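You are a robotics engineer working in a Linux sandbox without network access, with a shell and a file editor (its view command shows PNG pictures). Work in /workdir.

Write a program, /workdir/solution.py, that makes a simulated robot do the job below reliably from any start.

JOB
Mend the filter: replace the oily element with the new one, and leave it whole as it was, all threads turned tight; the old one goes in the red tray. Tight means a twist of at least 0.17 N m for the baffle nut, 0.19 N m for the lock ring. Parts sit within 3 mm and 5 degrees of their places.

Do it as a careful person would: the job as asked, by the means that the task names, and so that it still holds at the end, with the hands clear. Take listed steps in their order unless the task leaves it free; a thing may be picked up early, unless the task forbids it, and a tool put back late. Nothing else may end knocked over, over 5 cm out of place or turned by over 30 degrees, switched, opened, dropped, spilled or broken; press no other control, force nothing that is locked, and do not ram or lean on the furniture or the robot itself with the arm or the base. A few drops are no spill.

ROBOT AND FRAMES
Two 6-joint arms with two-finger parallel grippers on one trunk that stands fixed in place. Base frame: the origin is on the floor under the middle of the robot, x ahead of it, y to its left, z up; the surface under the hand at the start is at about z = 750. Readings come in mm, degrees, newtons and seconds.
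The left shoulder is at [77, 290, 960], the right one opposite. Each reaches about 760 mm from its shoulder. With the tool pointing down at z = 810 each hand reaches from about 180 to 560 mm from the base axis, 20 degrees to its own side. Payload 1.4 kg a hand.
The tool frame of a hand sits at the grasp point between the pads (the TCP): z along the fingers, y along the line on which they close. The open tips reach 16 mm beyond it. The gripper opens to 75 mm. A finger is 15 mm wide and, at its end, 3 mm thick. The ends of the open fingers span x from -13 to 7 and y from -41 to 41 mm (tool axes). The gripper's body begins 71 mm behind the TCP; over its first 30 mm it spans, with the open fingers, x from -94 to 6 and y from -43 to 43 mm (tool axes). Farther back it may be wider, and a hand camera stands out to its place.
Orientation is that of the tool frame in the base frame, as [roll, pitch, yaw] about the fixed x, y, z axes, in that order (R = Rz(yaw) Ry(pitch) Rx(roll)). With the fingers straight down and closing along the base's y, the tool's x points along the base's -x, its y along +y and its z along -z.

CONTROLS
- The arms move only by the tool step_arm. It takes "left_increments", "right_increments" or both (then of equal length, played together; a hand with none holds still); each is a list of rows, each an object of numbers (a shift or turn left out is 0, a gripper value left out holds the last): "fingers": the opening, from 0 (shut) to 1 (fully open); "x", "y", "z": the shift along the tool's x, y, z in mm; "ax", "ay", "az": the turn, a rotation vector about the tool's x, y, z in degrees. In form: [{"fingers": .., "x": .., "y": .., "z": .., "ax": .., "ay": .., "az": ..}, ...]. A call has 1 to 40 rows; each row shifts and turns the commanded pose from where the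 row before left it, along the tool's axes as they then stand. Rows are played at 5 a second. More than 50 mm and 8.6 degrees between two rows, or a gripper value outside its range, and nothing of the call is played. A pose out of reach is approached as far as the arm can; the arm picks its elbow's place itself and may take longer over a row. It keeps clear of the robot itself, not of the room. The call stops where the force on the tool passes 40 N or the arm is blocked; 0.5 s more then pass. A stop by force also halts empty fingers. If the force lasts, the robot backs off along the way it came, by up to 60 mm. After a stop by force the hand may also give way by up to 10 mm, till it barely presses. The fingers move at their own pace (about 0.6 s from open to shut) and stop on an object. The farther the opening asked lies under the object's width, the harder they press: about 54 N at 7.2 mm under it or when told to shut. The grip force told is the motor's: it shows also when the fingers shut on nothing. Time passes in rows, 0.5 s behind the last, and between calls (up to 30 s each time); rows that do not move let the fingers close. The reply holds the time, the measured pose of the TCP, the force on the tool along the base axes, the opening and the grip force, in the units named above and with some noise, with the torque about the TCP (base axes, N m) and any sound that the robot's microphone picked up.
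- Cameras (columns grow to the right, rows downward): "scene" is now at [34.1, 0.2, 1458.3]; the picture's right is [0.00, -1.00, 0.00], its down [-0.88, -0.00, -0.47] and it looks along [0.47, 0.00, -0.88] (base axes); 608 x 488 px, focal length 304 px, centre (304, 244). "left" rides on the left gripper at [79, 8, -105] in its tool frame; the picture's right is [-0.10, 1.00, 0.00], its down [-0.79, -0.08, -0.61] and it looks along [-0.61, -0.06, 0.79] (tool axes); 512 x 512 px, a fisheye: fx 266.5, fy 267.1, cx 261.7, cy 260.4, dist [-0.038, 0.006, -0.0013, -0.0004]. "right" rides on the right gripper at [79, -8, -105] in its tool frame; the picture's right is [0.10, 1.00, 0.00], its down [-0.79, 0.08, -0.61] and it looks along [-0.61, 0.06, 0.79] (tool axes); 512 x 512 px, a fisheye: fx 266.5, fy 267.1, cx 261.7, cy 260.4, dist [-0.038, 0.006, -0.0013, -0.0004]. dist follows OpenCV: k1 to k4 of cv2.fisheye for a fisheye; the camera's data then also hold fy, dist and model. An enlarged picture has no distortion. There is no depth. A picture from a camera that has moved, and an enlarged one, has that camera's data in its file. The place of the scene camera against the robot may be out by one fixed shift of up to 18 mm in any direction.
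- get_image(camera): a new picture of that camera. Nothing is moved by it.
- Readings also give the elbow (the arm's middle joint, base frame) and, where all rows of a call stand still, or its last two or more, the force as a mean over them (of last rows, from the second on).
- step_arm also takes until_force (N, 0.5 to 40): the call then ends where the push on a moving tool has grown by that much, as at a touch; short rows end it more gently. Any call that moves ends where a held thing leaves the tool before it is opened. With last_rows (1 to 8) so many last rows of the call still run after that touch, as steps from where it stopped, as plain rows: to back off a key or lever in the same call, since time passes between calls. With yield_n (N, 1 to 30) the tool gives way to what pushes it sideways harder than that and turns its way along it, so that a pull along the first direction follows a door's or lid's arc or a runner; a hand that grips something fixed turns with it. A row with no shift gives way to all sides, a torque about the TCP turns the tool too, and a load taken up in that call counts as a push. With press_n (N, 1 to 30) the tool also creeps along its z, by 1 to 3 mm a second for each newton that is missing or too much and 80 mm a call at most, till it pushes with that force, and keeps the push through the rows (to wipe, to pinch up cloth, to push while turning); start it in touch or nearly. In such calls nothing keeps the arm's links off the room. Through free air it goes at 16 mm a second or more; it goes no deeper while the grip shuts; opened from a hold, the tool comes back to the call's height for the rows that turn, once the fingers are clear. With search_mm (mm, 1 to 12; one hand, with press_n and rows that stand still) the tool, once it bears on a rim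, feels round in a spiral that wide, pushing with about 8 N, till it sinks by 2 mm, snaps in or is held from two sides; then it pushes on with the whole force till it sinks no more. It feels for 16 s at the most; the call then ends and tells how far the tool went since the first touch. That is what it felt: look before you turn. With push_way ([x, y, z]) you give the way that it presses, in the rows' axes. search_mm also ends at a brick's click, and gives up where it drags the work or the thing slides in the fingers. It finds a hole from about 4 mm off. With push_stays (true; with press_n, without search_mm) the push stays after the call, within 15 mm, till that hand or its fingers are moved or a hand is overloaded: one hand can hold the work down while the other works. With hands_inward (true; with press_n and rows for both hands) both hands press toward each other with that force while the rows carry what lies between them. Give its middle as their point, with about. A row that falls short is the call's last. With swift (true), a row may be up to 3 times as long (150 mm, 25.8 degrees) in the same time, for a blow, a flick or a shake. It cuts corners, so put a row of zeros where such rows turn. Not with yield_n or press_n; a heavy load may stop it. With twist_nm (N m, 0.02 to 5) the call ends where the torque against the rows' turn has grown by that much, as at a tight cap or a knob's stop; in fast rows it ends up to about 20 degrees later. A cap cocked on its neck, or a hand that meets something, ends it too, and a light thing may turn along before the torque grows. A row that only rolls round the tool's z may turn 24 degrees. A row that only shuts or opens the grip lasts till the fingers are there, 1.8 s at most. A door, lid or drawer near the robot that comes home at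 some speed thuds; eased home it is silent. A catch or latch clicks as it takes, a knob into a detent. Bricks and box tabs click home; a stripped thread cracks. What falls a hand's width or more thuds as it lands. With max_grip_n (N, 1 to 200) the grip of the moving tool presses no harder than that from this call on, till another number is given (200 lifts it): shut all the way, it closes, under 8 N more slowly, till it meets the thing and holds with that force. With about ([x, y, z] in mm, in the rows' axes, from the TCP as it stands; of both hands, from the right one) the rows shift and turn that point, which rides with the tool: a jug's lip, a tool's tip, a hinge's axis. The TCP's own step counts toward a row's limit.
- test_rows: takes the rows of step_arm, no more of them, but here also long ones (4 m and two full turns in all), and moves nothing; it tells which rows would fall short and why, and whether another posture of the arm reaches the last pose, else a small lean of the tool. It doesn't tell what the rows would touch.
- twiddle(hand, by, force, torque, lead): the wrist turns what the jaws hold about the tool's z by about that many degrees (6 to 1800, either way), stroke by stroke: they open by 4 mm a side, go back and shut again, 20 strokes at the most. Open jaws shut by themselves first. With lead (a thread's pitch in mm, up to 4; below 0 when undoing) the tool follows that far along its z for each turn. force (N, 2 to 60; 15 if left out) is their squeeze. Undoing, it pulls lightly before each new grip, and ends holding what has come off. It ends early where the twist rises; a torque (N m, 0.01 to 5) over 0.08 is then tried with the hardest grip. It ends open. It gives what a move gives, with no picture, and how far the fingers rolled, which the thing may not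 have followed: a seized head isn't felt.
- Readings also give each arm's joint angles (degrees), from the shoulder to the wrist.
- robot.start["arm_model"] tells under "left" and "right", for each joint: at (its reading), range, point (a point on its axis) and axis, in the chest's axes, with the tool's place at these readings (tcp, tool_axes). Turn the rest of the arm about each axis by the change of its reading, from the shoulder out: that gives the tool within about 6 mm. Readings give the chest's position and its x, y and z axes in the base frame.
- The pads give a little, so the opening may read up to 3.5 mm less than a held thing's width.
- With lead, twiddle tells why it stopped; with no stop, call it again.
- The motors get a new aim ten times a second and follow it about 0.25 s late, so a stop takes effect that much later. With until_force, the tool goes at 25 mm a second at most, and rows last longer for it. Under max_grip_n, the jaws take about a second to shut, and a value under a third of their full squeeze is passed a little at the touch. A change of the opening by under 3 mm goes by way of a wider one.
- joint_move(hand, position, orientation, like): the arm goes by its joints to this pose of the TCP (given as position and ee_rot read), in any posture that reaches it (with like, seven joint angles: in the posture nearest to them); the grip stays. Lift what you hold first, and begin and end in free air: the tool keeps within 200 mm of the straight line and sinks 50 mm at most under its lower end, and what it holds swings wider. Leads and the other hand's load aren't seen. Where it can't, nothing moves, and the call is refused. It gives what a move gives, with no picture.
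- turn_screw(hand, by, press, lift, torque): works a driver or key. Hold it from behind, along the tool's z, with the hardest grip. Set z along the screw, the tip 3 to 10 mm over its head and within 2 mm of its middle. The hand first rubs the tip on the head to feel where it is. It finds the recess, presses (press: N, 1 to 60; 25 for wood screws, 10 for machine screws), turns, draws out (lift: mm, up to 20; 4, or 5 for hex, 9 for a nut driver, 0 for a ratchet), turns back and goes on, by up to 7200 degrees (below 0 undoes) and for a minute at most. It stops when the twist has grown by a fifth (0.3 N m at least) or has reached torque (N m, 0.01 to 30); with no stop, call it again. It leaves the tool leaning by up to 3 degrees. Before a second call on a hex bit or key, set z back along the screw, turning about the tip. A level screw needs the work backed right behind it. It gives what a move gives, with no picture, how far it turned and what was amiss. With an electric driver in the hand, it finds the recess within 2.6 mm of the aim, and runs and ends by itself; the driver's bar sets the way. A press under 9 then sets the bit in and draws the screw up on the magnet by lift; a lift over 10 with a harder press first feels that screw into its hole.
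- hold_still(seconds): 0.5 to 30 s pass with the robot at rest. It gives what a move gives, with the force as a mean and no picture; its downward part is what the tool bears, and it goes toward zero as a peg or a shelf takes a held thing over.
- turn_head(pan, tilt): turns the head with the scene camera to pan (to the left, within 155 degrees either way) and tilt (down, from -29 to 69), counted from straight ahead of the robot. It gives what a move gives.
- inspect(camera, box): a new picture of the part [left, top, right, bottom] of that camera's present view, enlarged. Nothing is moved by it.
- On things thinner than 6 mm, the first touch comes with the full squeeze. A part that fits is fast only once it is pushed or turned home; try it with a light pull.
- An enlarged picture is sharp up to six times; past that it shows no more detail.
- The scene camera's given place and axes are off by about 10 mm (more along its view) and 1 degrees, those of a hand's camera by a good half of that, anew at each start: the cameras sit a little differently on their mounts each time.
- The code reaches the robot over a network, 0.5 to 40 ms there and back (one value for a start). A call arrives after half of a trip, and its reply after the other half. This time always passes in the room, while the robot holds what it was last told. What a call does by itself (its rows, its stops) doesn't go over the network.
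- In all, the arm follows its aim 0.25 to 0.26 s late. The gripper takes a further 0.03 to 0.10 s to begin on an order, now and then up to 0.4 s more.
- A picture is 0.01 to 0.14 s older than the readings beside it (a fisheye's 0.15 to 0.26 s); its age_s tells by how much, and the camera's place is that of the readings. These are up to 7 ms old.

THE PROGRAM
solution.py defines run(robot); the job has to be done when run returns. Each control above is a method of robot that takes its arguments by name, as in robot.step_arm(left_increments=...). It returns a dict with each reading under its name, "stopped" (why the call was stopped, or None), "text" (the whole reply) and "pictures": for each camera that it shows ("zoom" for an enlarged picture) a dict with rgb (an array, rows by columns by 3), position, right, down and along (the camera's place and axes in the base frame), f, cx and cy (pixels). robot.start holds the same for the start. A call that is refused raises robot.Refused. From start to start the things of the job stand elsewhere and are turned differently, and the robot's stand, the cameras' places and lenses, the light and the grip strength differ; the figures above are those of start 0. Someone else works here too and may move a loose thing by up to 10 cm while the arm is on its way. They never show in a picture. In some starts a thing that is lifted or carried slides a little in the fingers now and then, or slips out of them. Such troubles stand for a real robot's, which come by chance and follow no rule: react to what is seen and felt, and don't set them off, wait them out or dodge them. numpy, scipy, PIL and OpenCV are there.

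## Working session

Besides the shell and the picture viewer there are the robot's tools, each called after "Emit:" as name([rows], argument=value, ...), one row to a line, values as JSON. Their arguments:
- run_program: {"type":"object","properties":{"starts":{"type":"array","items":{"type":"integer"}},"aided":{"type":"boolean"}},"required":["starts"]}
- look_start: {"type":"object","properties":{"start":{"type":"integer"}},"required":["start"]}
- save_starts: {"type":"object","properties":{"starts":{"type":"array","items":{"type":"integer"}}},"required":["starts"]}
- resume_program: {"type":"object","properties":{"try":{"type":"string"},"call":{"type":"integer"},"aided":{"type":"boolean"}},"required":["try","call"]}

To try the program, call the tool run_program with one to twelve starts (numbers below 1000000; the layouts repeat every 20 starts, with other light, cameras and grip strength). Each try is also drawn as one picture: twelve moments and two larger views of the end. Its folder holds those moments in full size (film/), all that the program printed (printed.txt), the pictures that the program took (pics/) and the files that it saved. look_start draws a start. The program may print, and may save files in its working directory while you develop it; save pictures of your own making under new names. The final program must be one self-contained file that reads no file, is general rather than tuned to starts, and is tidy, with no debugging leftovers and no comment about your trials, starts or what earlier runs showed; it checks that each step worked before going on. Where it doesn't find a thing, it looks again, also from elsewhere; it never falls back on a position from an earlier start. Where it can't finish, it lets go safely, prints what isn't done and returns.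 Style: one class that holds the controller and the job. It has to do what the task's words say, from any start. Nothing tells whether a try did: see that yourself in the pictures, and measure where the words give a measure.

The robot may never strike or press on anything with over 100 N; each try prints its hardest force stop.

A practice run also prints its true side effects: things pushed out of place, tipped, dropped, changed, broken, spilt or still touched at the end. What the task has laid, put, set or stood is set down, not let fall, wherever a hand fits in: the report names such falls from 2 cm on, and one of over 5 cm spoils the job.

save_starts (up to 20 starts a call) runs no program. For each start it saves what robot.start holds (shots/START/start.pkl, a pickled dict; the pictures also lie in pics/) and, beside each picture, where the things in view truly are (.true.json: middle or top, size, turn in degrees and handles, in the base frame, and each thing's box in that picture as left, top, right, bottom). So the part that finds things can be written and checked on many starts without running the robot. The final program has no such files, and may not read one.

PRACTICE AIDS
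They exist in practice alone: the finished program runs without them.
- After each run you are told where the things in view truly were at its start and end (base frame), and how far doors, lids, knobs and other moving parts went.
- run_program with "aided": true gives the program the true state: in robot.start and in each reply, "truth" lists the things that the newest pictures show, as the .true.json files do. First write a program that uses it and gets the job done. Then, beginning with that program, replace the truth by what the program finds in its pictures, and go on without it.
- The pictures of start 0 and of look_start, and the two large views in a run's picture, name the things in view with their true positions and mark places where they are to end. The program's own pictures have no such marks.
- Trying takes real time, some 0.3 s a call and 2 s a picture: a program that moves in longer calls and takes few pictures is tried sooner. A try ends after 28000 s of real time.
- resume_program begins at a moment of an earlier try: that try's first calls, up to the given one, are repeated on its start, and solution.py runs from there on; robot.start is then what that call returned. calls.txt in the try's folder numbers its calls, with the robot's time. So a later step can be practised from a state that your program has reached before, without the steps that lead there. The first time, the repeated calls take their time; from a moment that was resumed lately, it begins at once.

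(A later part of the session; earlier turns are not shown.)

```bash
cd /workdir; cat ctl.py
```

```text
# ------------------------------------------------------- the things of the job
BOARD, STEEL, ALLOY, BRASS, CYAN = (100, 118, 130), (72, 73, 73), (130, 136, 140), (170, 130, 35), (50, 150, 215)
BLACK, ORANGE, CLEAR, FINGER = (48, 48, 50), (215, 115, 50), (190, 205, 205), (60, 60, 58)
RUBBER, STUD, RED = (62, 62, 64), (150, 150, 145), (175, 50, 50)
WHITE, BROWN, BLUE = (235, 235, 225), (92, 70, 44), (65, 95, 170)
GROUND = box(BOARD, -9, 0, 3000, 3000, sharp=0)
FLOOR = placed(frame(BOARD_Z * UP), [GROUND])
STUD_TOP, THREAD_LENGTH, TRAY_FLOOR = 106.7, 6.0, 4.0
HEXAGON = [(10 * np.sin(a), -10 * np.cos(a)) for a in np.radians(range(0, 360, 60))]
HEAD = [box(STEEL, 0, 10, 80, 60, fillet=1.7, sharp=0.6), box(ALLOY, 10, 39.6, 27.6, 27.6, fillet=2, sharp=0.6),
        tube(ALLOY, 39.6, 53.6, 26), tube(RUBBER, 53.6, 59.9, 17.7, fillet=1),
        tube(RUBBER, 59.9, 66.5, 8.2, fillet=0.8, sharp=0.5), tube(STUD, 66.5, STUD_TOP, 2.95, fillet=1, sharp=0.3)]
for port in (frame((0, 0, 24.9), (0, 90, 0)), frame((0, 0, 24.9), (0, -90, 0))):
    HEAD += [block(BRASS, 27.6, 40, HEXAGON, place=port, fillet=0.6, sharp=0.5),
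             tube(CYAN, 40, 47.9, 6.5, place=port, fillet=0.6, sharp=1.5)]
TRAY = [box(RED, 0, TRAY_FLOOR, 51, 38.5, sharp=0)]
for wall in (1, -1):
    TRAY += [box(RED, 0, 25, 45, 1.8, place=frame((0, 40.5 * wall, 0)), fillet=1.5),
             box(RED, 0, 25, 1.8, 32.5, place=frame((53 * wall, 0, 0)), fillet=1.5)]
    TRAY += [tube(RED, 0, 25, 10, 7, place=frame((45 * wall, 32.5 * end, 0)), sharp=0) for end in (1, -1)]

# Heights count from a part's foot, levels from the foot of the filter head. hold: height of the fingertips in a grasp;
# width: the opening then; seat: its level in the filter; gate: the level at which it first has to fit closely;
# light, firm: the squeezes (N) with which a threaded part is spun, and broken loose or pulled tight.
PARTS = {
    'head': dict(solids=HEAD, radius=85),
    'tray': dict(solids=TRAY, radius=68),
    'lock ring': dict(solids=[tube(BLACK, 0, 20, 29.5, 23.6, fillet=0.8, sharp=0.5)],
                      radius=29.5, height=20, hold=4, width=59, seat=44, pitch=2, light=15, firm=35),
    'bowl': dict(solids=[tube(ORANGE, 3, 47, 23.55, 21.5, fillet=0.1, sharp=1.5), tube(CLEAR, 0, 56.6, 20.9, sharp=0.3)],
                 radius=29.5, height=57, hold=49.5, width=41, seat=54, gate=94),
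    'baffle nut': dict(solids=[tube(BLACK, 0, 3.8, 7), tube(RUBBER, 3.8, 11.7, 12.3, 3.9)],
                       radius=12.3, height=12, hold=2, width=24, seat=94, gate=STUD_TOP, pitch=1, light=22, firm=60),
    'baffle': dict(solids=[tube(BLUE, 0, 8, 17, 3.75)], radius=17, height=8, hold=1.5, width=32.5, seat=86, gate=STUD_TOP),
    'oily element': dict(solids=[tube(BROWN, 0, 26, 13.9, 9.4)], radius=14, height=26, hold=12, width=27, seat=60, gate=66.5),
    'new element': dict(solids=[tube(WHITE, 0, 26, 13.9, 9.4)], radius=14, height=26, hold=12, width=27, seat=60, gate=66.5),
}
CARRYING_SQUEEZE = 25
TIGHT = 0.42  # N m as read at the wrist, which includes some 0.06 N m of the joints' friction
WORK_AREA = np.array([(130, -320), (740, 460)])
STANDING_SPREAD = (10, 10, 4, 0.5, 0.5, 6)
CELL = 2.0
MAP = np.stack(np.meshgrid(np.arange(100, 800, CELL), np.arange(-400, 520, CELL), [BOARD_Z], indexing='ij'), -1)[:, :, 0]


# ------------------------------------------------------------------ the arms
JOINTS = [0, 1, 3, 4, 5, 6]
FRICTION_LAG = np.array([0.22, 0.55, 0.42, 0.3, 0.28, 0.3])
GEAR_PLAY = np.array([0.2, 0, 0, 0, 0, 0])
ROCKING = np.array([0.35, 0.7, 0.6, -0.35, 0.35, 0.35])
JOINT_PACE = np.array([4.0, 4, 4, 6, 6, 6])
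REST = np.array([-25.0, -2, 97, 80, 90, 0])
BODY_FRONT, BODY_TOP = 180, 875  # the plate that bears the arms lies within this x and z
SPARE = 26  # mm by which the fingers open wider than a thing
LEANS = (12, 20, 0, 27, 33, -14)
SWINGS = (0, 25, -25, 50, -50, 75, -75, 100, -100)
# Stands from which the filter is sighted: swing of the heading, lean, distance back along the heading, and height.
VIEWPOINTS = ((0, 5, 40, 190), (0, 12, 0, 155), (70, 5, 0, 155), (20, 22, 70, 150), (-70, 5, 0, 155), (-25, 5, 50, 155))
HAND = [box(BLACK, -130, -71, 50, 43, place=frame((-44, 0, 0))), box(BLACK, -130, -82, 23, 33, place=frame((79, 0, 0)))]


def fingers(gap):
    """Both fingers in the tool frame."""
    solids = []
    for side in (1, -1):
        tip, knuckle, root = (oblong(back, front, *sorted((side * (gap / 2 + inner), side * (gap / 2 + outer))))
                              for back, front, inner, outer in ((-7.5, 5.4, 0, 2.97), (-28.9, 5.5, 0.42, 7.7), (-79.6, 6.3, 5.26, 27.5)))
        solids += [block(FINGER, -11.3, 16, knuckle, tip, fillet=0.5), block(FINGER, -60, -11.3, root, knuckle, fillet=0.5)]
    return solids


def hand_pose(point, heading, lean):
    """The tool pointing down at a point, its camera looking along a heading; lean tips the fingers that way."""
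    return frame(point, rot((0, 0, heading)) @ rot((0, 180 - lean, 0)))


def grasp_pose(point, heading, lean):
    """The tool with its pads on either side of an upright axis and its lowest tip at the height of a point on it."""
    pose = hand_pose((0, 0, 0), heading, lean)
    shift = carry(pose, (-1, 0, 11))
    shift[2] = carry(pose, [(5.4, 0, 16), (-7.5, 0, 16)])[:, 2].min()
    return frame(point - shift) @ pose


def raised(pose, height):
    return frame(height * UP) @ pose


def between(start, end, share):
    return frame(start[:3, 3] + share * (end[:3, 3] - start[:3, 3]), start[:3, :3] @ rot(share * rotvec(inv(start) @ end)))


def upright(pose):
    return frame(pose[:3, 3], rotvec(pose) * UP)


def is_hidden(camera, point):
    """Whether the plate that bears the arms may hide a point from a camera."""
    eye = camera[:3, 3]
    return eye[0] < BODY_FRONT - 10 and np.interp(BODY_FRONT - 10, (eye[0], point[0]), (eye[2], point[2])) < BODY_TOP


def row_to(start, end):
    """The row that takes the tool from one pose to another."""
    step = inv(start) @ end
    return dict(zip(('x', 'y', 'z', 'ax', 'ay', 'az'), np.r_[step[:3, 3], rotvec(step)].round(1).tolist()))


def tilt_of(pose):
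    return np.degrees(np.arccos(min(1.0, pose[2, 2])))


def forward(arm, angles):
    """Tool pose at some joint angles, and its change (mm, degrees) for a degree of each joint."""
    pose, axes, points = arm.chest, [], []
    for point, axis, change in zip(arm.points, arm.axes, angles - arm.zero):
        axes.append(pose[:3, :3] @ axis)
        points.append(carry(pose, point))
        turn = rot(axis * change)
        pose = pose @ frame(point - turn @ point, turn)
    pose = pose @ arm.tool
    return pose, np.vstack([np.radians(np.cross(axes, pose[:3, 3] - np.array(points))).T, np.transpose(axes)])


def true_pose(arm, angles):
    return arm.base @ forward(arm, angles + arm.offsets)[0]


def bearing(arm, point):
    """The heading from an arm's shoulder to a point."""
    away = point[:2] - carry(arm.base @ arm.chest, arm.points[0])[:2]
    return np.degrees(np.arctan2(away[1], away[0]))


def solve(arm, pose, angles=None, margin=1.0):
    """Joint readings, near the given ones, that truly put the tool at a pose; None if it is out of reach."""
    goal = inv(arm.base) @ pose
    if angles is None:
        angles = np.array([bearing(arm, pose[:3, 3]) * arm.axes[0, 2], 30, 90, 55, 90, 0])
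    for _ in range(20):
        now, jacobian = forward(arm, angles + arm.offsets)
        error = np.r_[goal[:3, 3] - now[:3, 3], rotvec(goal @ inv(now))]
        if abs(error).max() < 0.01:
            inside = np.all((angles > arm.limits[:, 0] + margin) & (angles < arm.limits[:, 1] - margin))
            return angles if inside and angles[2] > 10 + 2 * margin else None
        step = np.linalg.solve(jacobian.T @ jacobian + 1e-4 * np.eye(6), jacobian.T @ error)
        angles = angles + step * min(1, 25 / abs(step).max())
    return None


def sharpened(arm, pose, angles):
    """Joint readings, improved by the tool's reading, which has finer steps."""
    now, jacobian = forward(arm, angles)
    error = np.r_[pose[:3, 3] - now[:3, 3], rotvec(pose @ inv(now))]
    weights = np.repeat([1 / 0.1, 1 / 0.05], 3) ** 2
    return angles + np.linalg.solve(jacobian.T @ (jacobian * weights[:, None]) + np.eye(6) / 0.07 ** 2, jacobian.T @ (weights * error))


class FilterJob:
    """Replaces the filter's element. A step that cannot be done raises RuntimeError."""

    def __init__(self, robot):
        self.robot, self.reading = robot, robot.start
        self.arms = {side: self.make_arm(side) for side in ('left', 'right')}
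        self.things = {name: SimpleNamespace(name=name, on=None, pose=None, **part) for name, part in PARTS.items()}
        self.head, self.tray, self.ring, self.bowl, self.nut, self.baffle, self.old, self.new = self.things.values()
        for thing in (self.ring, self.bowl, self.nut, self.baffle, self.old):
            thing.on, thing.pose = 'head', frame(thing.seat * UP)
        self.room = self.board = self.worker = None

    def make_arm(self, side):
        model, lens = self.reading['arm_model'][side], self.reading['pictures'][side]
        arm = SimpleNamespace(
            side=side, lens={key: lens[key] for key in ('f', 'fy', 'cx', 'cy', 'dist')}, chest=frame(self.reading['chest position']),
            zero=np.array(model['at'])[JOINTS], limits=np.array(model['range'])[JOINTS],
            points=np.array(model['point'])[JOINTS], axes=unit(np.array(model['axis'])[JOINTS]),
            tool=frame(model['tcp'], Rotation.from_matrix(np.transpose(model['tool_axes'])).as_matrix()),
            base=np.eye(4), offsets=np.zeros(6), play=np.zeros(6), calibrated=False, lean=LEANS[0],
            angles=np.array(self.reading[side + '_joint angles'])[JOINTS])
        arm.aim, arm.command = arm.angles, self.read_pose(arm)
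        arm.mount = inv(self.read_pose(arm)) @ camera_pose(lens)
        return arm

    # ------------------------------------------------------------- readings
    def call(self, name, **arguments):
        reply = getattr(self.robot, name)(**arguments)
        if 'left_position' in reply:
            self.reading = reply
            for arm in self.arms.values():
                angles = sharpened(arm, self.read_pose(arm), np.array(reply[arm.side + '_joint angles'])[JOINTS])
                arm.play = np.clip(arm.play + angles - arm.angles, -GEAR_PLAY, GEAR_PLAY)
                arm.angles = angles
        return reply

    def read_pose(self, arm):
        turn = Rotation.from_euler('xyz', self.reading[arm.side + '_ee_rot'], degrees=True).as_matrix()
        return frame(self.reading[arm.side + '_position'], turn)

    def tool(self, arm):
        return true_pose(arm, arm.angles - arm.play)

    def gap(self, arm):
        return self.reading[arm.side + '_finger_gap']

    def twist(self, arm):
        """The clockwise twist that the hand puts on what it holds."""
        return self.reading[arm.side + '_wrist_torque'][2]

    # ------------------------------------------------------ where things are
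    def where(self, thing):
        """A thing's pose in the room. It is kept in the frame of the hand or the thing that bears it."""
        if thing.on is None:
            return thing.pose
        return (self.tool(self.arms[thing.on]) if thing.on in self.arms else self.where(self.things[thing.on])) @ thing.pose

    def is_at(self, thing, pose):
        """Notes a thing's pose in the room."""
        thing.pose = np.eye(4)
        thing.pose = inv(self.where(thing)) @ pose

    def borne_by(self, name):
        return [thing for thing in self.things.values() if thing.on == name]

    def body(self, thing, without=None):
        """The solids of a thing and of all that it bears, in its own frame."""
        borne = [placed(other.pose, self.body(other, without)) for other in self.borne_by(thing.name) if other is not without]
        return sum(borne, thing.solids)

    def standing(self, without=None):
        """The solids of all that is not in a hand."""
        loose = [thing for thing in self.borne_by(None) if thing.pose is not None and thing is not without]
        return sum((placed(thing.pose, self.body(thing, without)) for thing in loose), [])

    def load(self, arm, without=None):
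        """The solids of what a hand holds, in the tool frame."""
        return sum((placed(thing.pose, self.body(thing)) for thing in self.borne_by(arm.side) if thing is not without), [])

    def view(self, picture, thing, arm=None):
        """What a fit needs: the picture, the thing's solids, and those of all else that may show."""
        solids, others = self.body(thing), self.standing(thing)
        if thing.on is None:
            solids = solids + [GROUND]
        else:
            others = others + FLOOR
        if arm:
            others = others + placed(self.tool(arm), fingers(self.gap(arm)) + self.load(arm, thing))
        return picture, solids, others

    # --------------------------------------------------------------- motion
    def play(self, arm, aims):
        """Plays one row for each set of joint aims, and more where they lie far apart."""
        rows = []
        for aim in aims:
            start, end = arm.command, forward(arm, aim)[0]
            count = int(max(np.linalg.norm(end[:3, 3] - start[:3, 3]) / 48, np.linalg.norm(rotvec(inv(start) @ end)) / 8.3)) + 1
            for i in range(count):
                rows.append(row_to(arm.command, between(start, end, (i + 1) / count)))
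                arm.command = arm.command @ frame(*np.reshape(list(rows[-1].values()), (2, 3)))
        arm.aim = aims[-1]
        for first in range(0, len(rows), 40):
            reply = self.call('step_arm', **{arm.side + '_increments': rows[first:first + 40]})
            if reply['stopped'] or 'out of reach' in reply['text']:
                self.take_over(arm)
                raise RuntimeError(f'the {arm.side} hand fell short ({reply["stopped"] or "out of reach"})')
        for thing in self.borne_by(arm.side):
            if self.gap(arm) < thing.width - 6:
                raise RuntimeError(f'the {thing.name} has slipped from the fingers')

    def take_over(self, arm):
        """After a stop the commanded pose is not known exactly: sets it to the present reading."""
        arm.aim, arm.command = arm.angles, self.read_pose(arm)
        with suppress(self.robot.Refused):
            self.call('joint_move', hand=arm.side, position=self.reading[arm.side + '_position'],
                      orientation=self.reading[arm.side + '_ee_rot'], like=self.reading[arm.side + '_joint angles'])

    def drive(self, arm, path):
        """Takes the links through some joint angles. Each joint's aim is put ahead by its friction and play."""
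        links, aims, lag = arm.angles - arm.play, [], FRICTION_LAG + GEAR_PLAY
        lead = np.clip(arm.aim - links, -lag, lag)
        for ahead in path:
            way = np.where(abs(ahead - links) > 0.04, np.sign(ahead - links), 0)
            lead, links = np.where(way, way * lag, lead), np.where(way, ahead, links)
            aims.append(links + lead)
        self.play(arm, aims + aims[-1:])

    def follow(self, arm, poses):
        path = [arm.angles]
        for pose in poses:
            path.append(solve(arm, pose, path[-1]))
            if path[-1] is None:
                raise RuntimeError(f'the {arm.side} hand cannot reach {pose[:3, 3].round()}')
        self.drive(arm, path[1:])

    def move(self, arm, pose, pace):
        """A straight move at about pace mm a row."""
        start = self.tool(arm)
        count = int(max(np.linalg.norm(pose[:3, 3] - start[:3, 3]) / pace, np.linalg.norm(rotvec(inv(start) @ pose)) / 6)) + 1
        self.follow(arm, [between(start, pose, (i + 1) / count) for i in range(count)])

    def lift(self, arm, rise):
        """Raises the hand straight up by as much of a rise as the arm allows."""
        pose = self.tool(arm)
        for height in np.arange(rise, 0, -4):
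            if solve(arm, raised(pose, height), arm.angles, 1.5) is not None:
                return self.move(arm, raised(pose, height), 6)

    def settle(self, arm, pose):
        """Rocks the joints about a pose, less and less, so that they come to rest in the middle of their friction."""
        middle = solve(arm, pose, arm.angles)
        swings = [(-1) ** i * size * ROCKING for i, size in enumerate((1.7, 1.55, 1.4, 1.3, 1.2, 1.1, 1.0, 0.9, 0.8, 0.6, 0))]
        self.play(arm, [middle + swing for swing in swings for _ in range(2)])

    def open_to(self, arm, gap):
        self.call('step_arm', **{arm.side + '_increments': [{'fingers': float(min(gap / 75.8, 1))}]})

    def grip(self, arm, thing, squeeze):
        """Shuts the fingers and tells whether they have met the thing."""
        self.call('step_arm', **{arm.side + '_increments': [{'fingers': 0.0}]}, max_grip_n=squeeze)
        return abs(self.gap(arm) - thing.width) < 3

    # ------------------------------------------------------------- planning
    def clearance(self, solids, poses, without=None):
        """How near the hand, with some solids on it, comes to the things around at any of some poses."""
        outline = np.vstack([lattice(solid) for solid in HAND + solids])
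        points = np.vstack([carry(pose, outline) for pose in poses])
        return min((distance_to(solid, points) for solid in self.standing(without)), default=99.0)

    def admits(self, arm, path, margin=0):
        """Whether the robot lets an arm take some joint angles in turn, with a margin (mm) toward its own body."""
        outline = np.vstack([lattice(solid) for solid in HAND])
        poses = [frame((-margin, 0, 0)) @ forward(arm, angles)[0] for angles in path[::-(len(path) // 40 + 1)][::-1]]
        if all(carry(pose, outline)[:, 0].min() > BODY_FRONT for pose in poses):
            return True
        text = self.call('test_rows', **{arm.side + '_increments': list(map(row_to, [arm.command] + poses, poses))})['text']
        yet_to_leave = any(other is not arm and not self.is_resting(other) for other in self.arms.values())
        return 'short' not in text or ('other arm' in text and yet_to_leave)

    def reaches(self, arm, poses):
        path = [solve(arm, pose, margin=3) for pose in poses]
        return all(angles is not None for angles in path) and self.admits(arm, path, 6)

    def route(self, arm, goal):
        """Joint angles that lead to some others, as low as will clear all things."""
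        ends = [arm.angles - arm.play, goal]
        poses = [true_pose(arm, angles) for angles in ends]
        solids = fingers(self.gap(arm)) + self.load(arm)
        needed = min(20, self.clearance(solids, poses) - 2)
        for level in np.arange(min(pose[2, 3] for pose in poses), BOARD_Z + 280, 20):
            corners = [self.above(arm, angles, level) for angles in ends]
            path = [ends[0]]
            for corner in corners + [goal]:
                count = int(np.ceil((abs(corner - path[-1]) / JOINT_PACE).max()))
                if count:
                    path += list(np.linspace(path[-1], corner, count + 1)[1:]) + [corner]
            if self.clearance(solids, [true_pose(arm, angles) for angles in path]) > needed and self.admits(arm, path):
                return path
        raise RuntimeError(f'the {arm.side} hand has no clear way')

    def above(self, arm, angles, level):
        """Joint angles that lift the tool to a level, drawn in toward the shoulder as far as that takes."""
        pose = true_pose(arm, angles)
        inward = -rot((0, 0, bearing(arm, pose[:3, 3])))[:, 0]
        for drawn in range(0, 160, 15) if level > pose[2, 3] + 1 else ():
            lifted = solve(arm, frame(drawn * inward + (level - pose[2, 3]) * UP) @ pose, angles, 2)
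            if lifted is not None:
                return lifted
        return angles

    def travel(self, arm, pose):
        goal = solve(arm, pose)
        if goal is None:
            raise RuntimeError(f'the {arm.side} hand cannot reach {pose[:3, 3].round()}')
        self.drive(arm, self.route(arm, goal))

    def rest(self, arm):
        """Swings an arm out to its own side, clear of the work and of the scene camera's view."""
        if not self.is_resting(arm):
            self.drive(arm, self.route(arm, REST))

    def is_resting(self, arm):
        return abs(arm.angles - REST).max() < 3

    def in_filter(self, point):
        return np.linalg.norm(point[:2] - self.head.pose[:2, 3]) < 10

    def lift_for(self, thing, foot):
        """How far a thing that stands at a point is lifted to come free, and the open hand to be clear of it."""
        return BOARD_Z + STUD_TOP + 26 - foot[2] if self.in_filter(foot) else thing.height - thing.hold + 32

    def heading_for(self, arm, thing, foot, lean):
        """A heading at which a hand has room to grasp a thing that stands at a point, and to lift it; or None."""
        best, most = None, 4
        for swing in SWINGS:
            heading = bearing(arm, foot) + swing
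            pose = grasp_pose(foot + thing.hold * UP, heading, lean)
            if most < 15 and self.reaches(arm, [raised(pose, self.lift_for(thing, foot)), pose]):
                room = self.clearance(fingers(thing.width + SPARE), [pose], self.head if self.in_filter(foot) else thing)
                if room > most:
                    best, most = heading, room
        return best

    def stance(self, thing, feet):
        """The handiest arm and lean with which a thing can be held at each of some points; or None."""
        options = [(arm, lean) for arm in self.arms.values() for lean in LEANS]
        for arm, lean in sorted(options, key=lambda option: abs(option[1] - LEANS[0]) + 16 * (not option[0].calibrated)):
            if all(self.heading_for(arm, thing, foot, lean) is not None for foot in feet):
                return arm, lean
        return None

    def free_spots(self, thing):
        """Places on bare board where a thing can be put by, the best first."""
        apart = np.min([np.linalg.norm(MAP - other.pose[:3, 3], axis=-1) - other.radius - thing.radius
                        for other in self.borne_by(None) if other is not thing and other.pose is not None], 0)
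        room, shoulder = self.room - thing.radius, carry(self.worker.chest, self.worker.points[0])
        cost = np.linalg.norm(MAP - self.head.pose[:3, 3], axis=-1) - 4 * np.minimum(room, 25) - 3 * np.minimum(apart, 60)
        cost += np.maximum(abs(np.linalg.norm((MAP - shoulder)[..., :2], axis=-1) - 350), 80)
        cost[(room < 6) | (apart < 30)] = np.inf
        while np.isfinite(cost.min()):
            spot = MAP[np.unravel_index(cost.argmin(), cost.shape)]
            yield spot
            cost[np.linalg.norm(MAP - spot, axis=-1) < 35] = np.inf
```

```bash
cd /workdir; cat see.py
```

```text
    # ------------------------------------------------------------- pictures
    def zoom(self, arm, point, half_width):
        """An enlarged picture from a hand's camera that covers so many mm on either side of a point."""
        self.call('hold_still', seconds=0.5)
        camera, lens = self.tool(arm) @ arm.mount, arm.lens
        corners = carry(inv(camera), point) + half_width * np.array([(1, 0, 0), (-1, 0, 0), (0, 1, 0), (0, -1, 0)])
        off_axis = np.hypot(corners[:, 0], corners[:, 1])
        angle = np.arctan2(off_axis, corners[:, 2])
        bent = angle * np.polyval(np.r_[lens['dist'][::-1], 1], angle ** 2)
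        pixels = corners[:, :2] * (bent / off_axis)[:, None] * [lens['f'], lens['fy']] + [lens['cx'], lens['cy']]
        window = np.clip(np.r_[pixels.min(0), pixels.max(0)], 0, [470, 470, 511, 511])
        window[2:] = np.maximum(window[2:], window[:2] + 40)
        picture = self.call('inspect', camera=arm.side, box=[int(edge) for edge in window])['pictures']['zoom']
        return dict(picture, pose=self.tool(arm) @ arm.mount)

    def scene_zoom(self, low, high):
        """An enlarged picture from the scene camera of the board's plane between two corners."""
        whole = self.call('get_image', camera='scene')['pictures']['scene']
        corners = [(x, y, BOARD_Z) for x in (low[0], high[0]) for y in (low[1], high[1])]
        pixels = np.clip(pixels_of(whole, carry(inv(camera_pose(whole)), corners)), 0, np.array(whole['rgb'].shape[1::-1]) - 1)
        picture = self.call('inspect', camera='scene', box=[int(edge) for edge in np.r_[pixels.min(0), pixels.max(0)]])['pictures']['zoom']
        return dict(picture, pose=camera_pose(picture))

    def overview(self, pan=10):
        for arm in self.arms.values():
            self.rest(arm)
        self.call('turn_head', pan=pan, tilt=58)
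        return self.scene_zoom(*WORK_AREA)

    def attitudes(self, thing):
        """The ways in which a thing may stand, as far as they look different."""
        return [frame(turn=(0, 0, yaw)) for yaw in (range(0, 180, 15) if thing.name in ('head', 'tray') else [0])]

    def spot(self, thing, picture):
        """Looks all over an overview for a thing, and at the likely places more closely. Tells whether it is found."""
        if thing is self.head:
            top = placed(self.ring.pose, self.ring.solids) + placed(self.bowl.pose, self.bowl.solids)
            places = scan((picture, top, FLOOR), *WORK_AREA, [np.eye(4)])
        else:
            places = scan(self.view(picture, thing), *WORK_AREA, self.attitudes(thing), 8, self.board)
        best, most = None, 0.55
        for place in [place for place in places if self.may_stand(thing, place[:3, 3])][:4]:
            middle = place[:3, 3]
            view = self.view(self.scene_zoom(middle - thing.radius - 45, middle + thing.radius + 45), thing)
            pose, quality = match(view, [frame(middle) @ attitude for attitude in self.attitudes(thing)], 15, (10, 10, 0.05, 0.01, 0.01, 8))
            quality = max(quality, refine([view], pose, (20, 20, 20, 2, 2, 8))[1])
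            self.note('spot', thing.name, pose, quality)
            if quality > most:
                best, most = pose, quality
            if most > (0.65 if thing is self.tray else 0.75):
                break
        if best is not None:
            thing.pose = best
        return best is not None

    def may_stand(self, thing, point):
        """Whether a point is on the board, and taken by no other thing."""
        others = [other for other in self.borne_by(None) if other is not thing and other.pose is not None]
        if any(distance_to(solid, [point + 3 * UP]) < 3 for other in others for solid in placed(other.pose, other.solids)):
            return False
        return self.board is None or cv2.pointPolygonTest(self.board, (float(point[0]), float(point[1])), True) > -25

    def map_board(self, picture):
        """Finds the board's outline, and for each spot on it how far bare board reaches all round."""
        pixels = pixels_of(picture, carry(inv(picture['pose']), MAP)).astype(np.float32)
        tones = np.log(cv2.remap(picture['rgb'], pixels, None, cv2.INTER_LINEAR) + 12.0) @ TONES.T
        around = abs(np.linalg.norm(MAP - self.head.pose[:3, 3], axis=-1) - 125) < 20
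        tones = cv2.GaussianBlur(tones - np.median(tones[around], 0), (0, 0), 1.0)
        relief = np.linalg.norm(tones - cv2.GaussianBlur(tones, (0, 0), 2.5), axis=-1)
        bare = (np.linalg.norm(tones[..., 1:], axis=-1) < 0.13) & (abs(tones[..., 0]) < 0.5) & (relief < 0.035)
        count, patches = cv2.connectedComponents(cv2.morphologyEx(bare.astype(np.uint8), cv2.MORPH_OPEN, np.ones((5, 5))), connectivity=4)
        shares = np.bincount(patches[around], minlength=count) / around.sum()
        bare = (patches > 0) & (shares[patches] > 0.08)
        if bare.any():
            self.room = CELL * cv2.distanceTransform(np.pad(bare, 1).astype(np.uint8), cv2.DIST_L2, 5)[1:-1, 1:-1]
            self.board = cv2.convexHull(MAP[bare][:, :2].astype(np.float32))

    def survey(self):
        """Finds the filter, the tray and the new element with the scene camera."""
        for pan in (10, 30, -15):
            picture = self.overview(pan)
            if self.head.pose is not None or self.spot(self.head, picture):
                if self.room is None:
                    self.map_board(picture)
                if all([thing.pose is not None or self.spot(thing, picture) for thing in (self.tray, self.new)]) and self.room is not None:
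                    return
        if self.head.pose is None or self.room is None:
            raise RuntimeError('the filter on its board was not found')

    # ---------------------------------------------------------- calibration
    def viewpoint(self, arm, point, swing, lean, back, height):
        """A pose near the one asked from which a hand's camera sees a point, drawn back or put forward as the arm needs."""
        for share in (*np.arange(0, 2.1, 0.25), -0.4, -0.8, -1.2, -1.6):
            heading = bearing(arm, point) + swing * max(0.2, 1 - 0.6 * abs(share))
            pose = hand_pose(point + height * UP - (back + 100 * share) * rot((0, 0, heading))[:, 0], heading, lean + 12 * np.clip(share, -0.4, 1))
            if not is_hidden(pose @ arm.mount, point) and self.clearance(fingers(75), [pose]) > 15 and self.reaches(arm, [pose]):
                return pose
        return None

    def find_mount(self, arm):
        """Finds where the camera truly sits on the hand, from how it sees the fingers."""
        spread, camera, views = (4, 4, 8, 0.35, 0.35, 0.35), self.tool(arm) @ arm.mount, []
        for gap in (25, 62):
            self.open_to(arm, gap)
            picture = self.zoom(arm, carry(self.tool(arm), (0, 0, 4)), 50)
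            views.append((dict(picture, pose=camera), placed(inv(arm.mount), fingers(self.gap(arm))), FLOOR))
        guesses = [search(views[0], [camera @ frame(depth * UP)], 13, level=False)[0][1] for depth in range(-18, 19, 4)]
        fits = [refine(views, guess, spread, (10, 6, 4), camera) for guess in guesses]
        pose, quality = refine(views, max(fits, key=lambda fit: fit[1])[0], spread, (4, 2.5, 2.5), camera)
        self.note('mount', arm.side, inv(pose) @ camera, quality)
        if quality > 0.65:
            arm.mount = arm.mount @ inv(pose) @ camera
        return quality > 0.65

    def calibrate(self, arm):
        """Learns where a hand and its camera truly are, from its fingers and from sights of the filter."""
        away = np.linalg.norm(MAP - self.head.pose[:3, 3], axis=-1)
        spots = MAP.reshape(-1, 3)[np.argsort((away / 8 - self.room).ravel())[:4000:500]]
        for spot in spots:
            pose = self.viewpoint(arm, spot, 0, 5, 110, 175)
            if pose is not None:
                self.travel(arm, pose)
                if self.find_mount(arm):
                    break
        else:
            raise RuntimeError(f'the {arm.side} camera does not show the fingers clearly')
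        self.open_to(arm, 75)
        sights = []
        for stand in VIEWPOINTS:
            pose = self.viewpoint(arm, self.head.pose[:3, 3], *stand)
            if pose is not None:
                self.travel(arm, pose)
                view = self.view(self.zoom(arm, carry(self.head.pose, 30 * UP), 105 if len(sights) > 1 else 130), self.head, arm)
                pose, quality = self.fit_head(view, 50 if not sights else 20 if len(sights) < 3 else 8)
                self.note('sight', arm.side, inv(self.head.pose) @ pose, quality)
                if quality > 0.5:
                    sights.append((arm.angles - arm.play, inv(self.tool(arm)) @ pose))
                    self.fit_arm(arm, sights)
        if len(sights) < 3:
            raise RuntimeError(f'the {arm.side} camera does not show the filter clearly')
        arm.calibrated = True
        for other in self.arms.values():
            if not other.calibrated:
                other.base = frame(self.head.pose[:3, 3] - carry(inv(arm.base), self.head.pose[:3, 3]))

    def call_in(self, arm):
        """Gives an arm the room to work, and calibrates it the first time."""
        for other in self.arms.values():
            if other is not arm:
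                self.rest(other)
        if not arm.calibrated:
            self.calibrate(arm)

    def fit_head(self, view, reach):
        """The filter's pose in a picture, if it shows within reach mm of where it is expected."""
        yaws, heights = ((-6, 0, 6), (-12, 0, 12)) if reach > 15 else ((0,), (0,))
        guesses = [raised(self.head.pose @ frame(turn=yaw * UP), height) for yaw in yaws for height in heights]
        fits = [refine([view], guess, (20, 20, 20, 4, 4, 6), (14, 10, 6, 4, 2.5, 2.5)) for _, guess in search(view, guesses, reach, False)[:3]]
        return max(fits, key=lambda fit: fit[1], default=(self.head.pose, 0.0))

    def fit_arm(self, arm, sights):
        """Fits the arm's joint offsets and place to sights of the filter: (joint angles, filter in the tool frame)."""
        middle, shoulder = frame(80 * UP), frame(carry(arm.chest, arm.points[0]))

        def misfit(values):
            arm.offsets, arm.base = values[:6], shoulder @ frame(values[6:9], values[9:]) @ inv(shoulder)
            errors = [inv(self.head.pose @ middle) @ true_pose(arm, angles) @ head @ middle for angles, head in sights]
            errors = [np.r_[error[:3, 3] / 0.5, rotvec(error) / 0.15] for error in errors]
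            return np.r_[np.ravel(errors), values / np.repeat([2.5, 2.5, 25, 0.7], 3)]

        errors = misfit(least_squares(misfit, np.zeros(12), loss='soft_l1').x)
        self.note('calib', arm.offsets, arm.base, errors[:-12].reshape(-1, 6).std(0) * np.repeat([0.5, 0.15], 3))

    # ------------------------------------------------- close looks at things
    def see_filter(self, arm, level):
        """Takes a picture of the filter about a level, and shifts the arm's model so that it agrees with it."""
        picture = self.zoom(arm, carry(self.head.pose, level * UP), 75)
        view = self.view(picture, self.head, arm)
        pose, quality = refine([view], self.head.pose, (3, 3, 1.5, 0.03, 0.03, 0.3))
        if quality < 0.45:
            pose, quality = self.fit_head(view, 20)
        self.note('filter', arm.side, inv(self.head.pose) @ pose, quality)
        if quality < 0.4:
            raise RuntimeError('the filter is not where it was')
        shift = frame(carry(self.head.pose, level * UP) - carry(pose, level * UP))
        arm.base, picture['pose'] = shift @ arm.base, shift @ picture['pose']
        return picture

    def see_in_filter(self, arm, thing):
        """Measures how a part sits in the filter. Tells whether it is there."""
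        picture = self.see_filter(arm, min(70, thing.seat))
        view = self.view(picture, thing, arm)
        guesses = [self.head.pose @ frame((thing.seat + rise) * UP) for rise in range(0, 13, 3)]
        pose, quality = max((refine([view], guess, (0.1, 0.1, 3, 1, 1, 1), (6, 4, 2.5, 2.5)) for guess in guesses), key=lambda fit: fit[1])
        self.note('level', thing.name, inv(self.head.pose) @ pose, quality)
        if quality > 0.45:
            self.is_at(thing, pose)
        return quality > 0.45

    def see_standing(self, arm, thing):
        """Measures where a thing stands that is expected near its last place. Tells whether it is there."""
        expected, stand = self.where(thing), self.tool(arm)
        hidden = is_hidden(stand @ arm.mount, expected[:3, 3] - (thing.radius, 0, 0))
        if hidden:
            self.travel(arm, frame((BODY_FRONT - (stand @ arm.mount)[0, 3], 0, 0)) @ stand)
        view = self.view(self.zoom(arm, carry(expected, 10 * UP), thing.radius + 40), thing, arm)
        if hidden:
            self.travel(arm, stand)
        pose, quality = match(view, [expected], 25, STANDING_SPREAD)
        self.note('stands', thing.name, pose, quality)
        if quality > 0.5:
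            self.is_at(thing, upright(pose))
        return quality > 0.5

    def see_held(self, arm, thing, picture=None):
        """Measures how a thing sits in the fingers."""
        expected = self.where(thing)
        picture = picture or self.zoom(arm, carry(expected, thing.height / 2 * UP), thing.radius + 25)
        view = self.view(picture, thing, arm)
        pose, quality = refine([view], expected, (2, 2, 0.3, 6, 6, 1))
        if quality < 0.6:
            pose, quality = max((pose, quality), match(view, [expected], 12, (4, 4, 4, 10, 10, 1), False), key=lambda fit: fit[1])
        self.note('held', thing.name, inv(expected) @ pose, quality)
        if quality > 0.4:
            self.is_at(thing, pose)

    def hunt(self, arm, thing):
        """Looks for a thing about its last place, then from the scene camera, then with the hand all over the board."""
        if thing.pose is not None and any(self.look_about(arm, thing, thing.pose[:3, 3] * [1, 1, 0] + BOARD_Z * UP, swing) for swing in (0, 50)):
            return
        if self.spot(thing, self.overview()):
            return
        for point in MAP[::70, ::70].reshape(-1, 3):
            if self.may_stand(thing, point) and self.look_about(arm, thing, point, 0):
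                return
        raise LookupError(f'the {thing.name} was not found')

    def look_about(self, arm, thing, point, swing):
        """Looks for a thing on the board round a point with a hand's camera. Tells whether it is found."""
        pose = self.viewpoint(arm, point, swing, 5, 60, 200)
        if pose is None:
            return False
        self.travel(arm, pose)
        view = self.view(self.zoom(arm, point, 170), thing, arm)
        places = [place for place in scan(view, point - 140, point + 140, self.attitudes(thing), 6) if self.may_stand(thing, place[:3, 3])]
        pose, quality = max((refine([view], place, STANDING_SPREAD) for place in places), key=lambda fit: fit[1], default=(None, 0))
        self.note('about', thing.name, pose, quality)
        if quality > 0.7:
            thing.pose = upright(pose)
        return quality > 0.7
```

```bash
cd /workdir; cat job.py
```

```text
    # ------------------------------------------------------ moving the parts
    def arrive(self, arm, pose, pace):
        """A slow move that ends within about a millimetre of a pose."""
        self.move(arm, pose, pace)
        for _ in range(2):
            if np.linalg.norm(self.tool(arm)[:3, 3] - pose[:3, 3]) > 1.3:
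                self.settle(arm, pose)

    def hover(self, arm, thing, foot):
        """Brings the hand above a point where a thing stands or is to stand. Returns its heading."""
        heading = self.heading_for(arm, thing, foot, arm.lean)
        if heading is None:
            raise RuntimeError(f'the {arm.side} hand has no room for the {thing.name}')
        self.travel(arm, grasp_pose(foot + (thing.hold + self.lift_for(thing, foot)) * UP, heading, arm.lean))
        return heading

    def pass_to(self, thing, bearer):
        """Notes that a hand, the filter head, the tray or the board (None) now bears a thing."""
        pose, thing.on = self.where(thing), bearer
        self.is_at(thing, pose)
        if thing is self.bowl:
            self.ring.on = 'head' if bearer == 'head' else 'bowl'
            level = {'head': self.ring.seat + THREAD_LENGTH, None: 0}.get(bearer, self.ring.seat - self.bowl.seat)
            self.ring.pose = frame(level * UP)

    def pick(self, arm, thing):
        """Finds a thing exactly, grasps it and lifts it free."""
        for _ in range(3):
            foot = self.where(thing)[:3, 3]
            heading = self.hover(arm, thing, foot)
            self.open_to(arm, thing.width + SPARE)
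            if thing.on == 'head':
                self.move(arm, grasp_pose(foot + (thing.height + 14) * UP, heading, arm.lean), 8)
            if not (self.see_in_filter if thing.on == 'head' else self.see_standing)(arm, thing):
                raise RuntimeError(f'the {thing.name} is not where it was')
            if np.linalg.norm(self.where(thing)[:3, 3] - foot) < 8:
                break
        foot = self.where(thing)[:3, 3]
        pose = grasp_pose(foot + thing.hold * UP, heading, arm.lean)
        for rise in (0, 1):
            self.arrive(arm, raised(pose, rise), 4)
            if self.grip(arm, thing, CARRYING_SQUEEZE):
                break
            self.note('missed', thing.name, self.gap(arm))
            self.open_to(arm, thing.width + SPARE)
        else:
            raise RuntimeError(f'the fingers missed the {thing.name}')
        self.note('grip', thing.name, inv(pose) @ self.tool(arm), self.gap(arm))
        bearer = thing.on
        self.pass_to(thing, arm.side)
        thing.pose[1, 3] = 0
        self.move(arm, raised(pose, 14), 3)
        if self.tool(arm)[2, 3] < pose[2, 3] + 5:
            self.move(arm, pose, 3)
            self.pass_to(thing, bearer)
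            raise RuntimeError(f'the {thing.name} does not come free')
        self.lift(arm, pose[2, 3] + self.lift_for(thing, foot) - self.tool(arm)[2, 3])
        self.see_held(arm, thing)

    def holding_pose(self, arm, thing, foot, heading):
        """The tool's pose that brings the held thing's foot to a point, as nearly upright as the arm allows."""
        for share in (1, 0.5, 0):
            pose = hand_pose((0, 0, 0), heading, arm.lean)
            pose = frame(turn=share * np.degrees(np.cross((pose @ thing.pose)[:3, 2], UP))) @ pose
            pose = frame(foot - (pose @ thing.pose)[:3, 3]) @ pose
            if all(solve(arm, raised(pose, rise), arm.angles, 2) is not None for rise in (0, self.lift_for(thing, foot))):
                break
        return pose

    def let_go(self, arm, thing, bearer, rise):
        self.pass_to(thing, bearer)
        self.open_to(arm, thing.width + SPARE)
        self.lift(arm, rise)

    def set_down(self, arm, thing, foot, bearer=None):
        """Stands the held thing on a point of the board or the tray, and sees that it stands there."""
        heading = self.hover(arm, thing, foot)
        self.see_held(arm, thing)
        pose = self.holding_pose(arm, thing, foot, heading)
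        self.move(arm, raised(pose, 16), 6)
        self.move(arm, raised(pose, -2.5), 2.5)
        self.note('down', thing.name, self.where(thing), self.reading[arm.side + '_contact_force'])
        if self.where(thing)[2, 3] > foot[2] + 7:
            raise RuntimeError(f'something is in the way of the {thing.name}')
        self.let_go(arm, thing, bearer, self.lift_for(thing, foot))
        self.is_at(thing, frame(foot))
        if not self.see_standing(arm, thing):
            raise RuntimeError(f'the {thing.name} does not stand where it was put')

    def put_in(self, arm, thing):
        """Lowers the held part over the stud onto its place in the filter, and sees that it sits there."""
        level = self.loose_level(thing)
        heading = self.hover(arm, thing, carry(self.head.pose, level * UP))

        def pose_at(height, aside=(0, 0, 0)):
            return self.holding_pose(arm, thing, carry(self.head.pose, height * UP) + aside, heading)

        def height_now():
            return self.where(thing)[2, 3] - BOARD_Z

        def sight():
            self.see_held(arm, thing, self.see_filter(arm, (height_now() + 50) / 2))

        for height in sorted({STUD_TOP + 9, thing.gate + 9}, reverse=True):
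            sight()
            self.move(arm, pose_at(height), 3)
        sight()
        snags = 0
        while height_now() > level + 2.5:
            aim = max(min(height_now(), thing.gate + 1) - 10, level - 2.5)
            self.move(arm, pose_at(aim), 2)
            self.note('lower', thing.name, inv(self.head.pose) @ self.where(thing), aim, self.reading[arm.side + '_contact_force'])
            if height_now() > aim + 5:
                snag, snags = height_now(), snags + 1
                if snags > 5:
                    raise RuntimeError(f'the {thing.name} does not go on')
                rounds = np.arange(1, 25) / 8
                spiral = [(1 + turn) * rot(360 * turn * UP)[:, 0] for turn in rounds] + [np.zeros(3)]
                self.follow(arm, [pose_at(max(snag - 7, level - 3), aside) for aside in spiral])
                if height_now() > max(snag - 3, level + 2.5):
                    self.move(arm, pose_at(snag + 9), 3)
                    sight()
        self.move(arm, pose_at(level - 2.5), 2)
        self.let_go(arm, thing, 'head', thing.height - thing.hold + 14)
        thing.pose = frame(level * UP)
        if not (self.see_in_filter(arm, thing) and self.has_arrived(thing, self.head)):
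            raise RuntimeError(f'the {thing.name} does not sit right')

    def loose_level(self, thing):
        """The level at which a part rests in the filter before it is screwed down."""
        return thing.seat + (THREAD_LENGTH if thing is self.nut else 0)

    def has_arrived(self, thing, holder):
        if holder is self.head and thing.on == 'head':
            return abs(thing.pose[2, 3] - self.loose_level(thing)) < 2 and tilt_of(thing.pose) < 5
        return thing.on == (holder and holder.name)

    def place_in(self, thing, holder):
        """Where a thing is to stand in the filter head or the tray."""
        return carry(holder.pose, (thing.seat if holder is self.head else TRAY_FLOOR) * UP)

    def plan(self, thing, holder):
        """Arm, lean and the spot on the board to take a thing to; the spot is None if it can go straight to its holder."""
        source = self.where(thing)[:3, 3]
        goal = None if holder is None else self.place_in(thing, holder)
        stance = goal is not None and self.stance(thing, [source, goal])
        if stance:
            return *stance, None
        for spot in islice(self.free_spots(thing), 30 if self.stance(thing, [source]) else 0):
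            stance = self.stance(thing, [source, spot])
            if stance and (goal is None or self.stance(thing, [spot, goal])):
                return *stance, spot
        raise RuntimeError(f'no hand can take the {thing.name} where it has to go')

    def bring(self, thing, holder=None):
        """Takes a thing into the filter head or the tray, or else to a free spot on the board."""
        arm, spot, upset = self.worker, None, False
        for _ in range(10):
            try:
                if upset:
                    self.recover(arm, thing)
                    if thing.on in self.arms and spot is not None:
                        spot = self.parking(arm, thing, spot)
                    upset = False
                if self.has_arrived(thing, holder):
                    return
                if thing.on not in self.arms:
                    arm, arm.lean, spot = self.plan(thing, holder)
                    known = arm.calibrated
                    self.call_in(arm)
                    if not known:
                        continue
                    self.pick(arm, thing)
                if spot is None and holder is self.tray:
                    self.find_tray(arm, thing)
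                if spot is None and self.heading_for(arm, thing, self.place_in(thing, holder), arm.lean) is None:
                    spot = self.parking(arm, thing)
                if spot is not None:
                    self.set_down(arm, thing, spot)
                elif holder is self.tray:
                    self.set_down(arm, thing, self.place_in(thing, holder), 'tray')
                else:
                    self.put_in(arm, thing)
            except RuntimeError as trouble:
                print(f'Trying again: {trouble}.')
                upset = True
        raise RuntimeError(f'the {thing.name} could not be brought to its place')

    def parking(self, arm, thing, barred=None):
        """A free spot on which a hand can stand the thing that it holds."""
        if barred is not None:
            self.room = np.minimum(self.room, np.linalg.norm(MAP - barred, axis=-1) - thing.radius)
        for spot in self.free_spots(thing):
            if self.heading_for(arm, thing, spot, arm.lean) is not None:
                return spot
        raise RuntimeError(f'there is no room on the board for the {thing.name}')

    def find_tray(self, arm, thing):
        """Sees from above where the tray stands just now."""
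        for _ in range(3):
            floor = self.place_in(thing, self.tray)
            if self.heading_for(arm, thing, floor, arm.lean) is None:
                return
            self.hover(arm, thing, floor)
            if not self.see_standing(arm, self.tray):
                self.hunt(arm, self.tray)
            elif np.linalg.norm(self.place_in(thing, self.tray) - floor) < 15:
                return
        raise RuntimeError('the tray was not found')

    def back_off(self, arm):
        """Lifts the hand straight up, clear of the filter and the things on the board."""
        pose = self.tool(arm)
        near = np.linalg.norm(pose[:2, 3] - self.head.pose[:2, 3]) < 40
        lowest = min([pose[2, 3] - 16] + [self.where(thing)[2, 3] for thing in self.borne_by(arm.side)])
        self.lift(arm, BOARD_Z + (STUD_TOP + 20 if near else 50) - lowest)

    def recover(self, arm, thing):
        """After a mishap: gets the hand clear, and finds out where the thing now is."""
        if thing.on == arm.side and self.gap(arm) > thing.width - 6:
            return self.back_off(arm)
        over_filter = np.linalg.norm(self.where(thing)[:2, 3] - self.head.pose[:2, 3]) < 25
        if thing.on == arm.side:
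            self.pass_to(thing, None)
            thing.pose = frame(np.r_[thing.pose[:2, 3], BOARD_Z])
        self.open_to(arm, 75)
        self.back_off(arm)
        if over_filter:
            self.pass_to(thing, 'head')
            thing.pose = frame(thing.seat * UP)
            if self.see_in_filter(arm, thing):
                return
        elif self.see_standing(arm, thing):
            return
        self.pass_to(thing, None)
        self.hunt(arm, thing)

    # ------------------------------------------------------------- the threads
    def engage(self, thing):
        """Brings the open fingers to a threaded part. Returns the lean and the range of headings for turning it."""
        arm = self.worker
        self.call_in(arm)
        point = carry(self.head.pose, (thing.seat + thing.hold) * UP)
        middle = bearing(arm, point)

        def reaches(swing, lean, rises=(0, THREAD_LENGTH)):
            return all(solve(arm, grasp_pose(point + rise * UP, middle + swing, lean), margin=3) is not None for rise in rises)

        over = STUD_TOP + 20 - thing.seat - thing.hold
        for lean in LEANS:
            low, high = (way * max([0] + list(takewhile(lambda swing: reaches(way * swing, lean), range(15, 76, 15)))) for way in (-1, 1))
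            if high - low >= 75 and reaches(0, lean, (0, over)):
                self.travel(arm, grasp_pose(point + over * UP, middle, lean))
                self.open_to(arm, thing.width + 18)
                self.see_filter(arm, 60)
                self.move(arm, grasp_pose(self.hold_point(thing), middle, lean), 5)
                return SimpleNamespace(arm=arm, thing=thing, lean=lean, low=middle + low, high=middle + high, middle=middle, heading=middle)
        raise RuntimeError(f'the {thing.name} is out of reach')

    def hold_point(self, thing):
        return carry(self.head.pose, (thing.pose[2, 3] + thing.hold) * UP)

    def swing(self, grasp, heading, gripping=False):
        """Turns the hand about the filter's axis to a heading; if it grips the part, it follows the thread."""
        thing, start, poses = grasp.thing, grasp.heading, []
        count = int(abs(heading - start) / (6 if gripping else 7)) + 1
        for i in range(count):
            if gripping:
                level = thing.pose[2, 3] + thing.pitch * (heading - start) / 360 / count
                thing.pose = frame(np.clip(level, thing.seat, thing.seat + THREAD_LENGTH) * UP)
            poses.append(grasp_pose(self.hold_point(thing), start + (heading - start) * (i + 1) / count, grasp.lean))
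        self.follow(grasp.arm, poses)
        grasp.heading = heading

    def take_hold(self, grasp, heading, squeeze):
        self.swing(grasp, heading)
        if not self.grip(grasp.arm, grasp.thing, squeeze):
            raise RuntimeError(f'the fingers missed the {grasp.thing.name}')

    def spin(self, grasp, turns):
        """Turns a part stroke by stroke, anticlockwise if turns is positive. Screwing on ends where it gets hard."""
        arm, thing, left = grasp.arm, grasp.thing, 360 * abs(turns)
        while left > 0:
            stroke = min(left, grasp.high - grasp.low)
            seated = turns > 0 and thing.pose[2, 3] < thing.seat + 0.6 * thing.pitch
            self.take_hold(grasp, grasp.low if turns > 0 else grasp.high, thing.firm if seated else thing.light)
            self.swing(grasp, grasp.heading + np.sign(turns) * stroke, True)
            left = 0 if turns < 0 and self.twist(arm) > 0.28 else left - stroke
            self.note('stroke', thing.name, self.twist(arm), self.gap(arm))
            self.open_to(arm, thing.width + 18)

    def level_of(self, grasp):
        """How far a threaded part is seen to stand above its seat."""
        for heading in (grasp.middle, grasp.middle + 30, grasp.middle - 30):
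            self.swing(grasp, np.clip(heading, grasp.low, grasp.high))
            if self.see_in_filter(grasp.arm, grasp.thing):
                return grasp.thing.pose[2, 3] - grasp.thing.seat
        raise RuntimeError(f'the {grasp.thing.name} does not show on its thread')

    def pull_tight(self, grasp):
        """Turns a part on in small steps till the wrist feels it tight. Returns the twist reached."""
        arm, most = grasp.arm, 0.0
        for _ in range(5):
            self.take_hold(grasp, grasp.high, grasp.thing.firm)
            while most < TIGHT and grasp.heading > grasp.low + 8:
                self.swing(grasp, grasp.heading - (7 if self.twist(arm) < 0.2 else 2.5), True)
                most = max(most, self.twist(arm))
            self.open_to(arm, grasp.thing.width + 18)
            if most > 0.8 * TIGHT:
                break
        self.note('tight', grasp.thing.name, most, grasp.heading - grasp.high)
        return most

    def unscrew(self, thing):
        """Turns a part till it is seen to have run off its thread."""
        grasp = self.engage(thing)
        for _ in range(4):
            self.spin(grasp, max(0, thing.seat + THREAD_LENGTH - thing.pose[2, 3]) / thing.pitch + 0.6)
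            if self.level_of(grasp) > THREAD_LENGTH - 0.8:
                return self.back_off(grasp.arm)
        raise RuntimeError(f'the {thing.name} does not come off its thread')

    def screw_on(self, thing):
        """Runs a part down its thread and pulls it tight, and sees that it is down on its seat."""
        grasp, level = self.engage(thing), THREAD_LENGTH
        for _ in range(4):
            self.spin(grasp, min(0, 0.2 - level / thing.pitch))
            twist = self.pull_tight(grasp) if self.level_of(grasp) < 1.5 else 0
            level = self.level_of(grasp)
            if twist > 0.8 * TIGHT and level < 1:
                print(f'The {thing.name} is tight: {twist:.2f} N m at the wrist.')
                return self.back_off(grasp.arm)
            if level >= 1:
                self.spin(grasp, max(0, THREAD_LENGTH - level) / thing.pitch + 0.6)
                level = THREAD_LENGTH
        raise RuntimeError(f'the {thing.name} does not go down tight')

    # ------------------------------------------------------------------ the job
    def prepare(self):
        self.survey()
        self.worker = min(self.arms.values(), key=lambda arm: np.linalg.norm(self.head.pose[:3, 3] - carry(arm.chest, arm.points[0])))
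        self.call_in(self.worker)
        for thing in (self.tray, self.new):
            if thing.pose is None:
                self.hunt(self.worker, thing)

    def steps(self):
        return [('find the filter, the tray and the new element', self.prepare),
                ('unscrew the lock ring', lambda: self.unscrew(self.ring)),
                ('take off the bowl with its guard and ring', lambda: self.bring(self.bowl)),
                ('unscrew the baffle nut', lambda: self.unscrew(self.nut)),
                ('take off the baffle nut', lambda: self.bring(self.nut)),
                ('take off the baffle', lambda: self.bring(self.baffle)),
                ('put the oily element in the red tray', lambda: self.bring(self.old, self.tray)),
                ('put in the new element', lambda: self.bring(self.new, self.head)),
                ('put the baffle back', lambda: self.bring(self.baffle, self.head)),
                ('put the baffle nut back', lambda: self.bring(self.nut, self.head)),
                ('tighten the baffle nut', lambda: self.screw_on(self.nut)),
                ('put back the bowl with its guard and ring', lambda: self.bring(self.bowl, self.head)),
                ('tighten the lock ring', lambda: self.screw_on(self.ring))]

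    def withdraw(self):
        """Stands down whatever is still held, and takes both hands clear."""
        for arm in self.arms.values():
            for thing in self.borne_by(arm.side):
                with suppress(RuntimeError, self.robot.Refused):
                    self.back_off(arm)
                    self.set_down(arm, thing, self.parking(arm, thing))
            with suppress(RuntimeError, self.robot.Refused):
                if not self.borne_by(arm.side):
                    self.open_to(arm, 75)
                if self.head.pose is not None:
                    self.back_off(arm)
                self.rest(arm)

    def run(self):
        steps = self.steps()
        try:
            while steps:
                self.note('STEP', steps[0][0])
                steps[0][1]()
                steps.pop(0)
            print('The filter has its new element and is closed tight; the oily one is in the red tray.')
        except (RuntimeError, LookupError, self.robot.Refused) as trouble:
            print(f'Stopped: {trouble}. Not done: {"; ".join(words for words, _ in steps)}.')
        self.withdraw()


def run(robot):
    FilterJob(robot).run()
```

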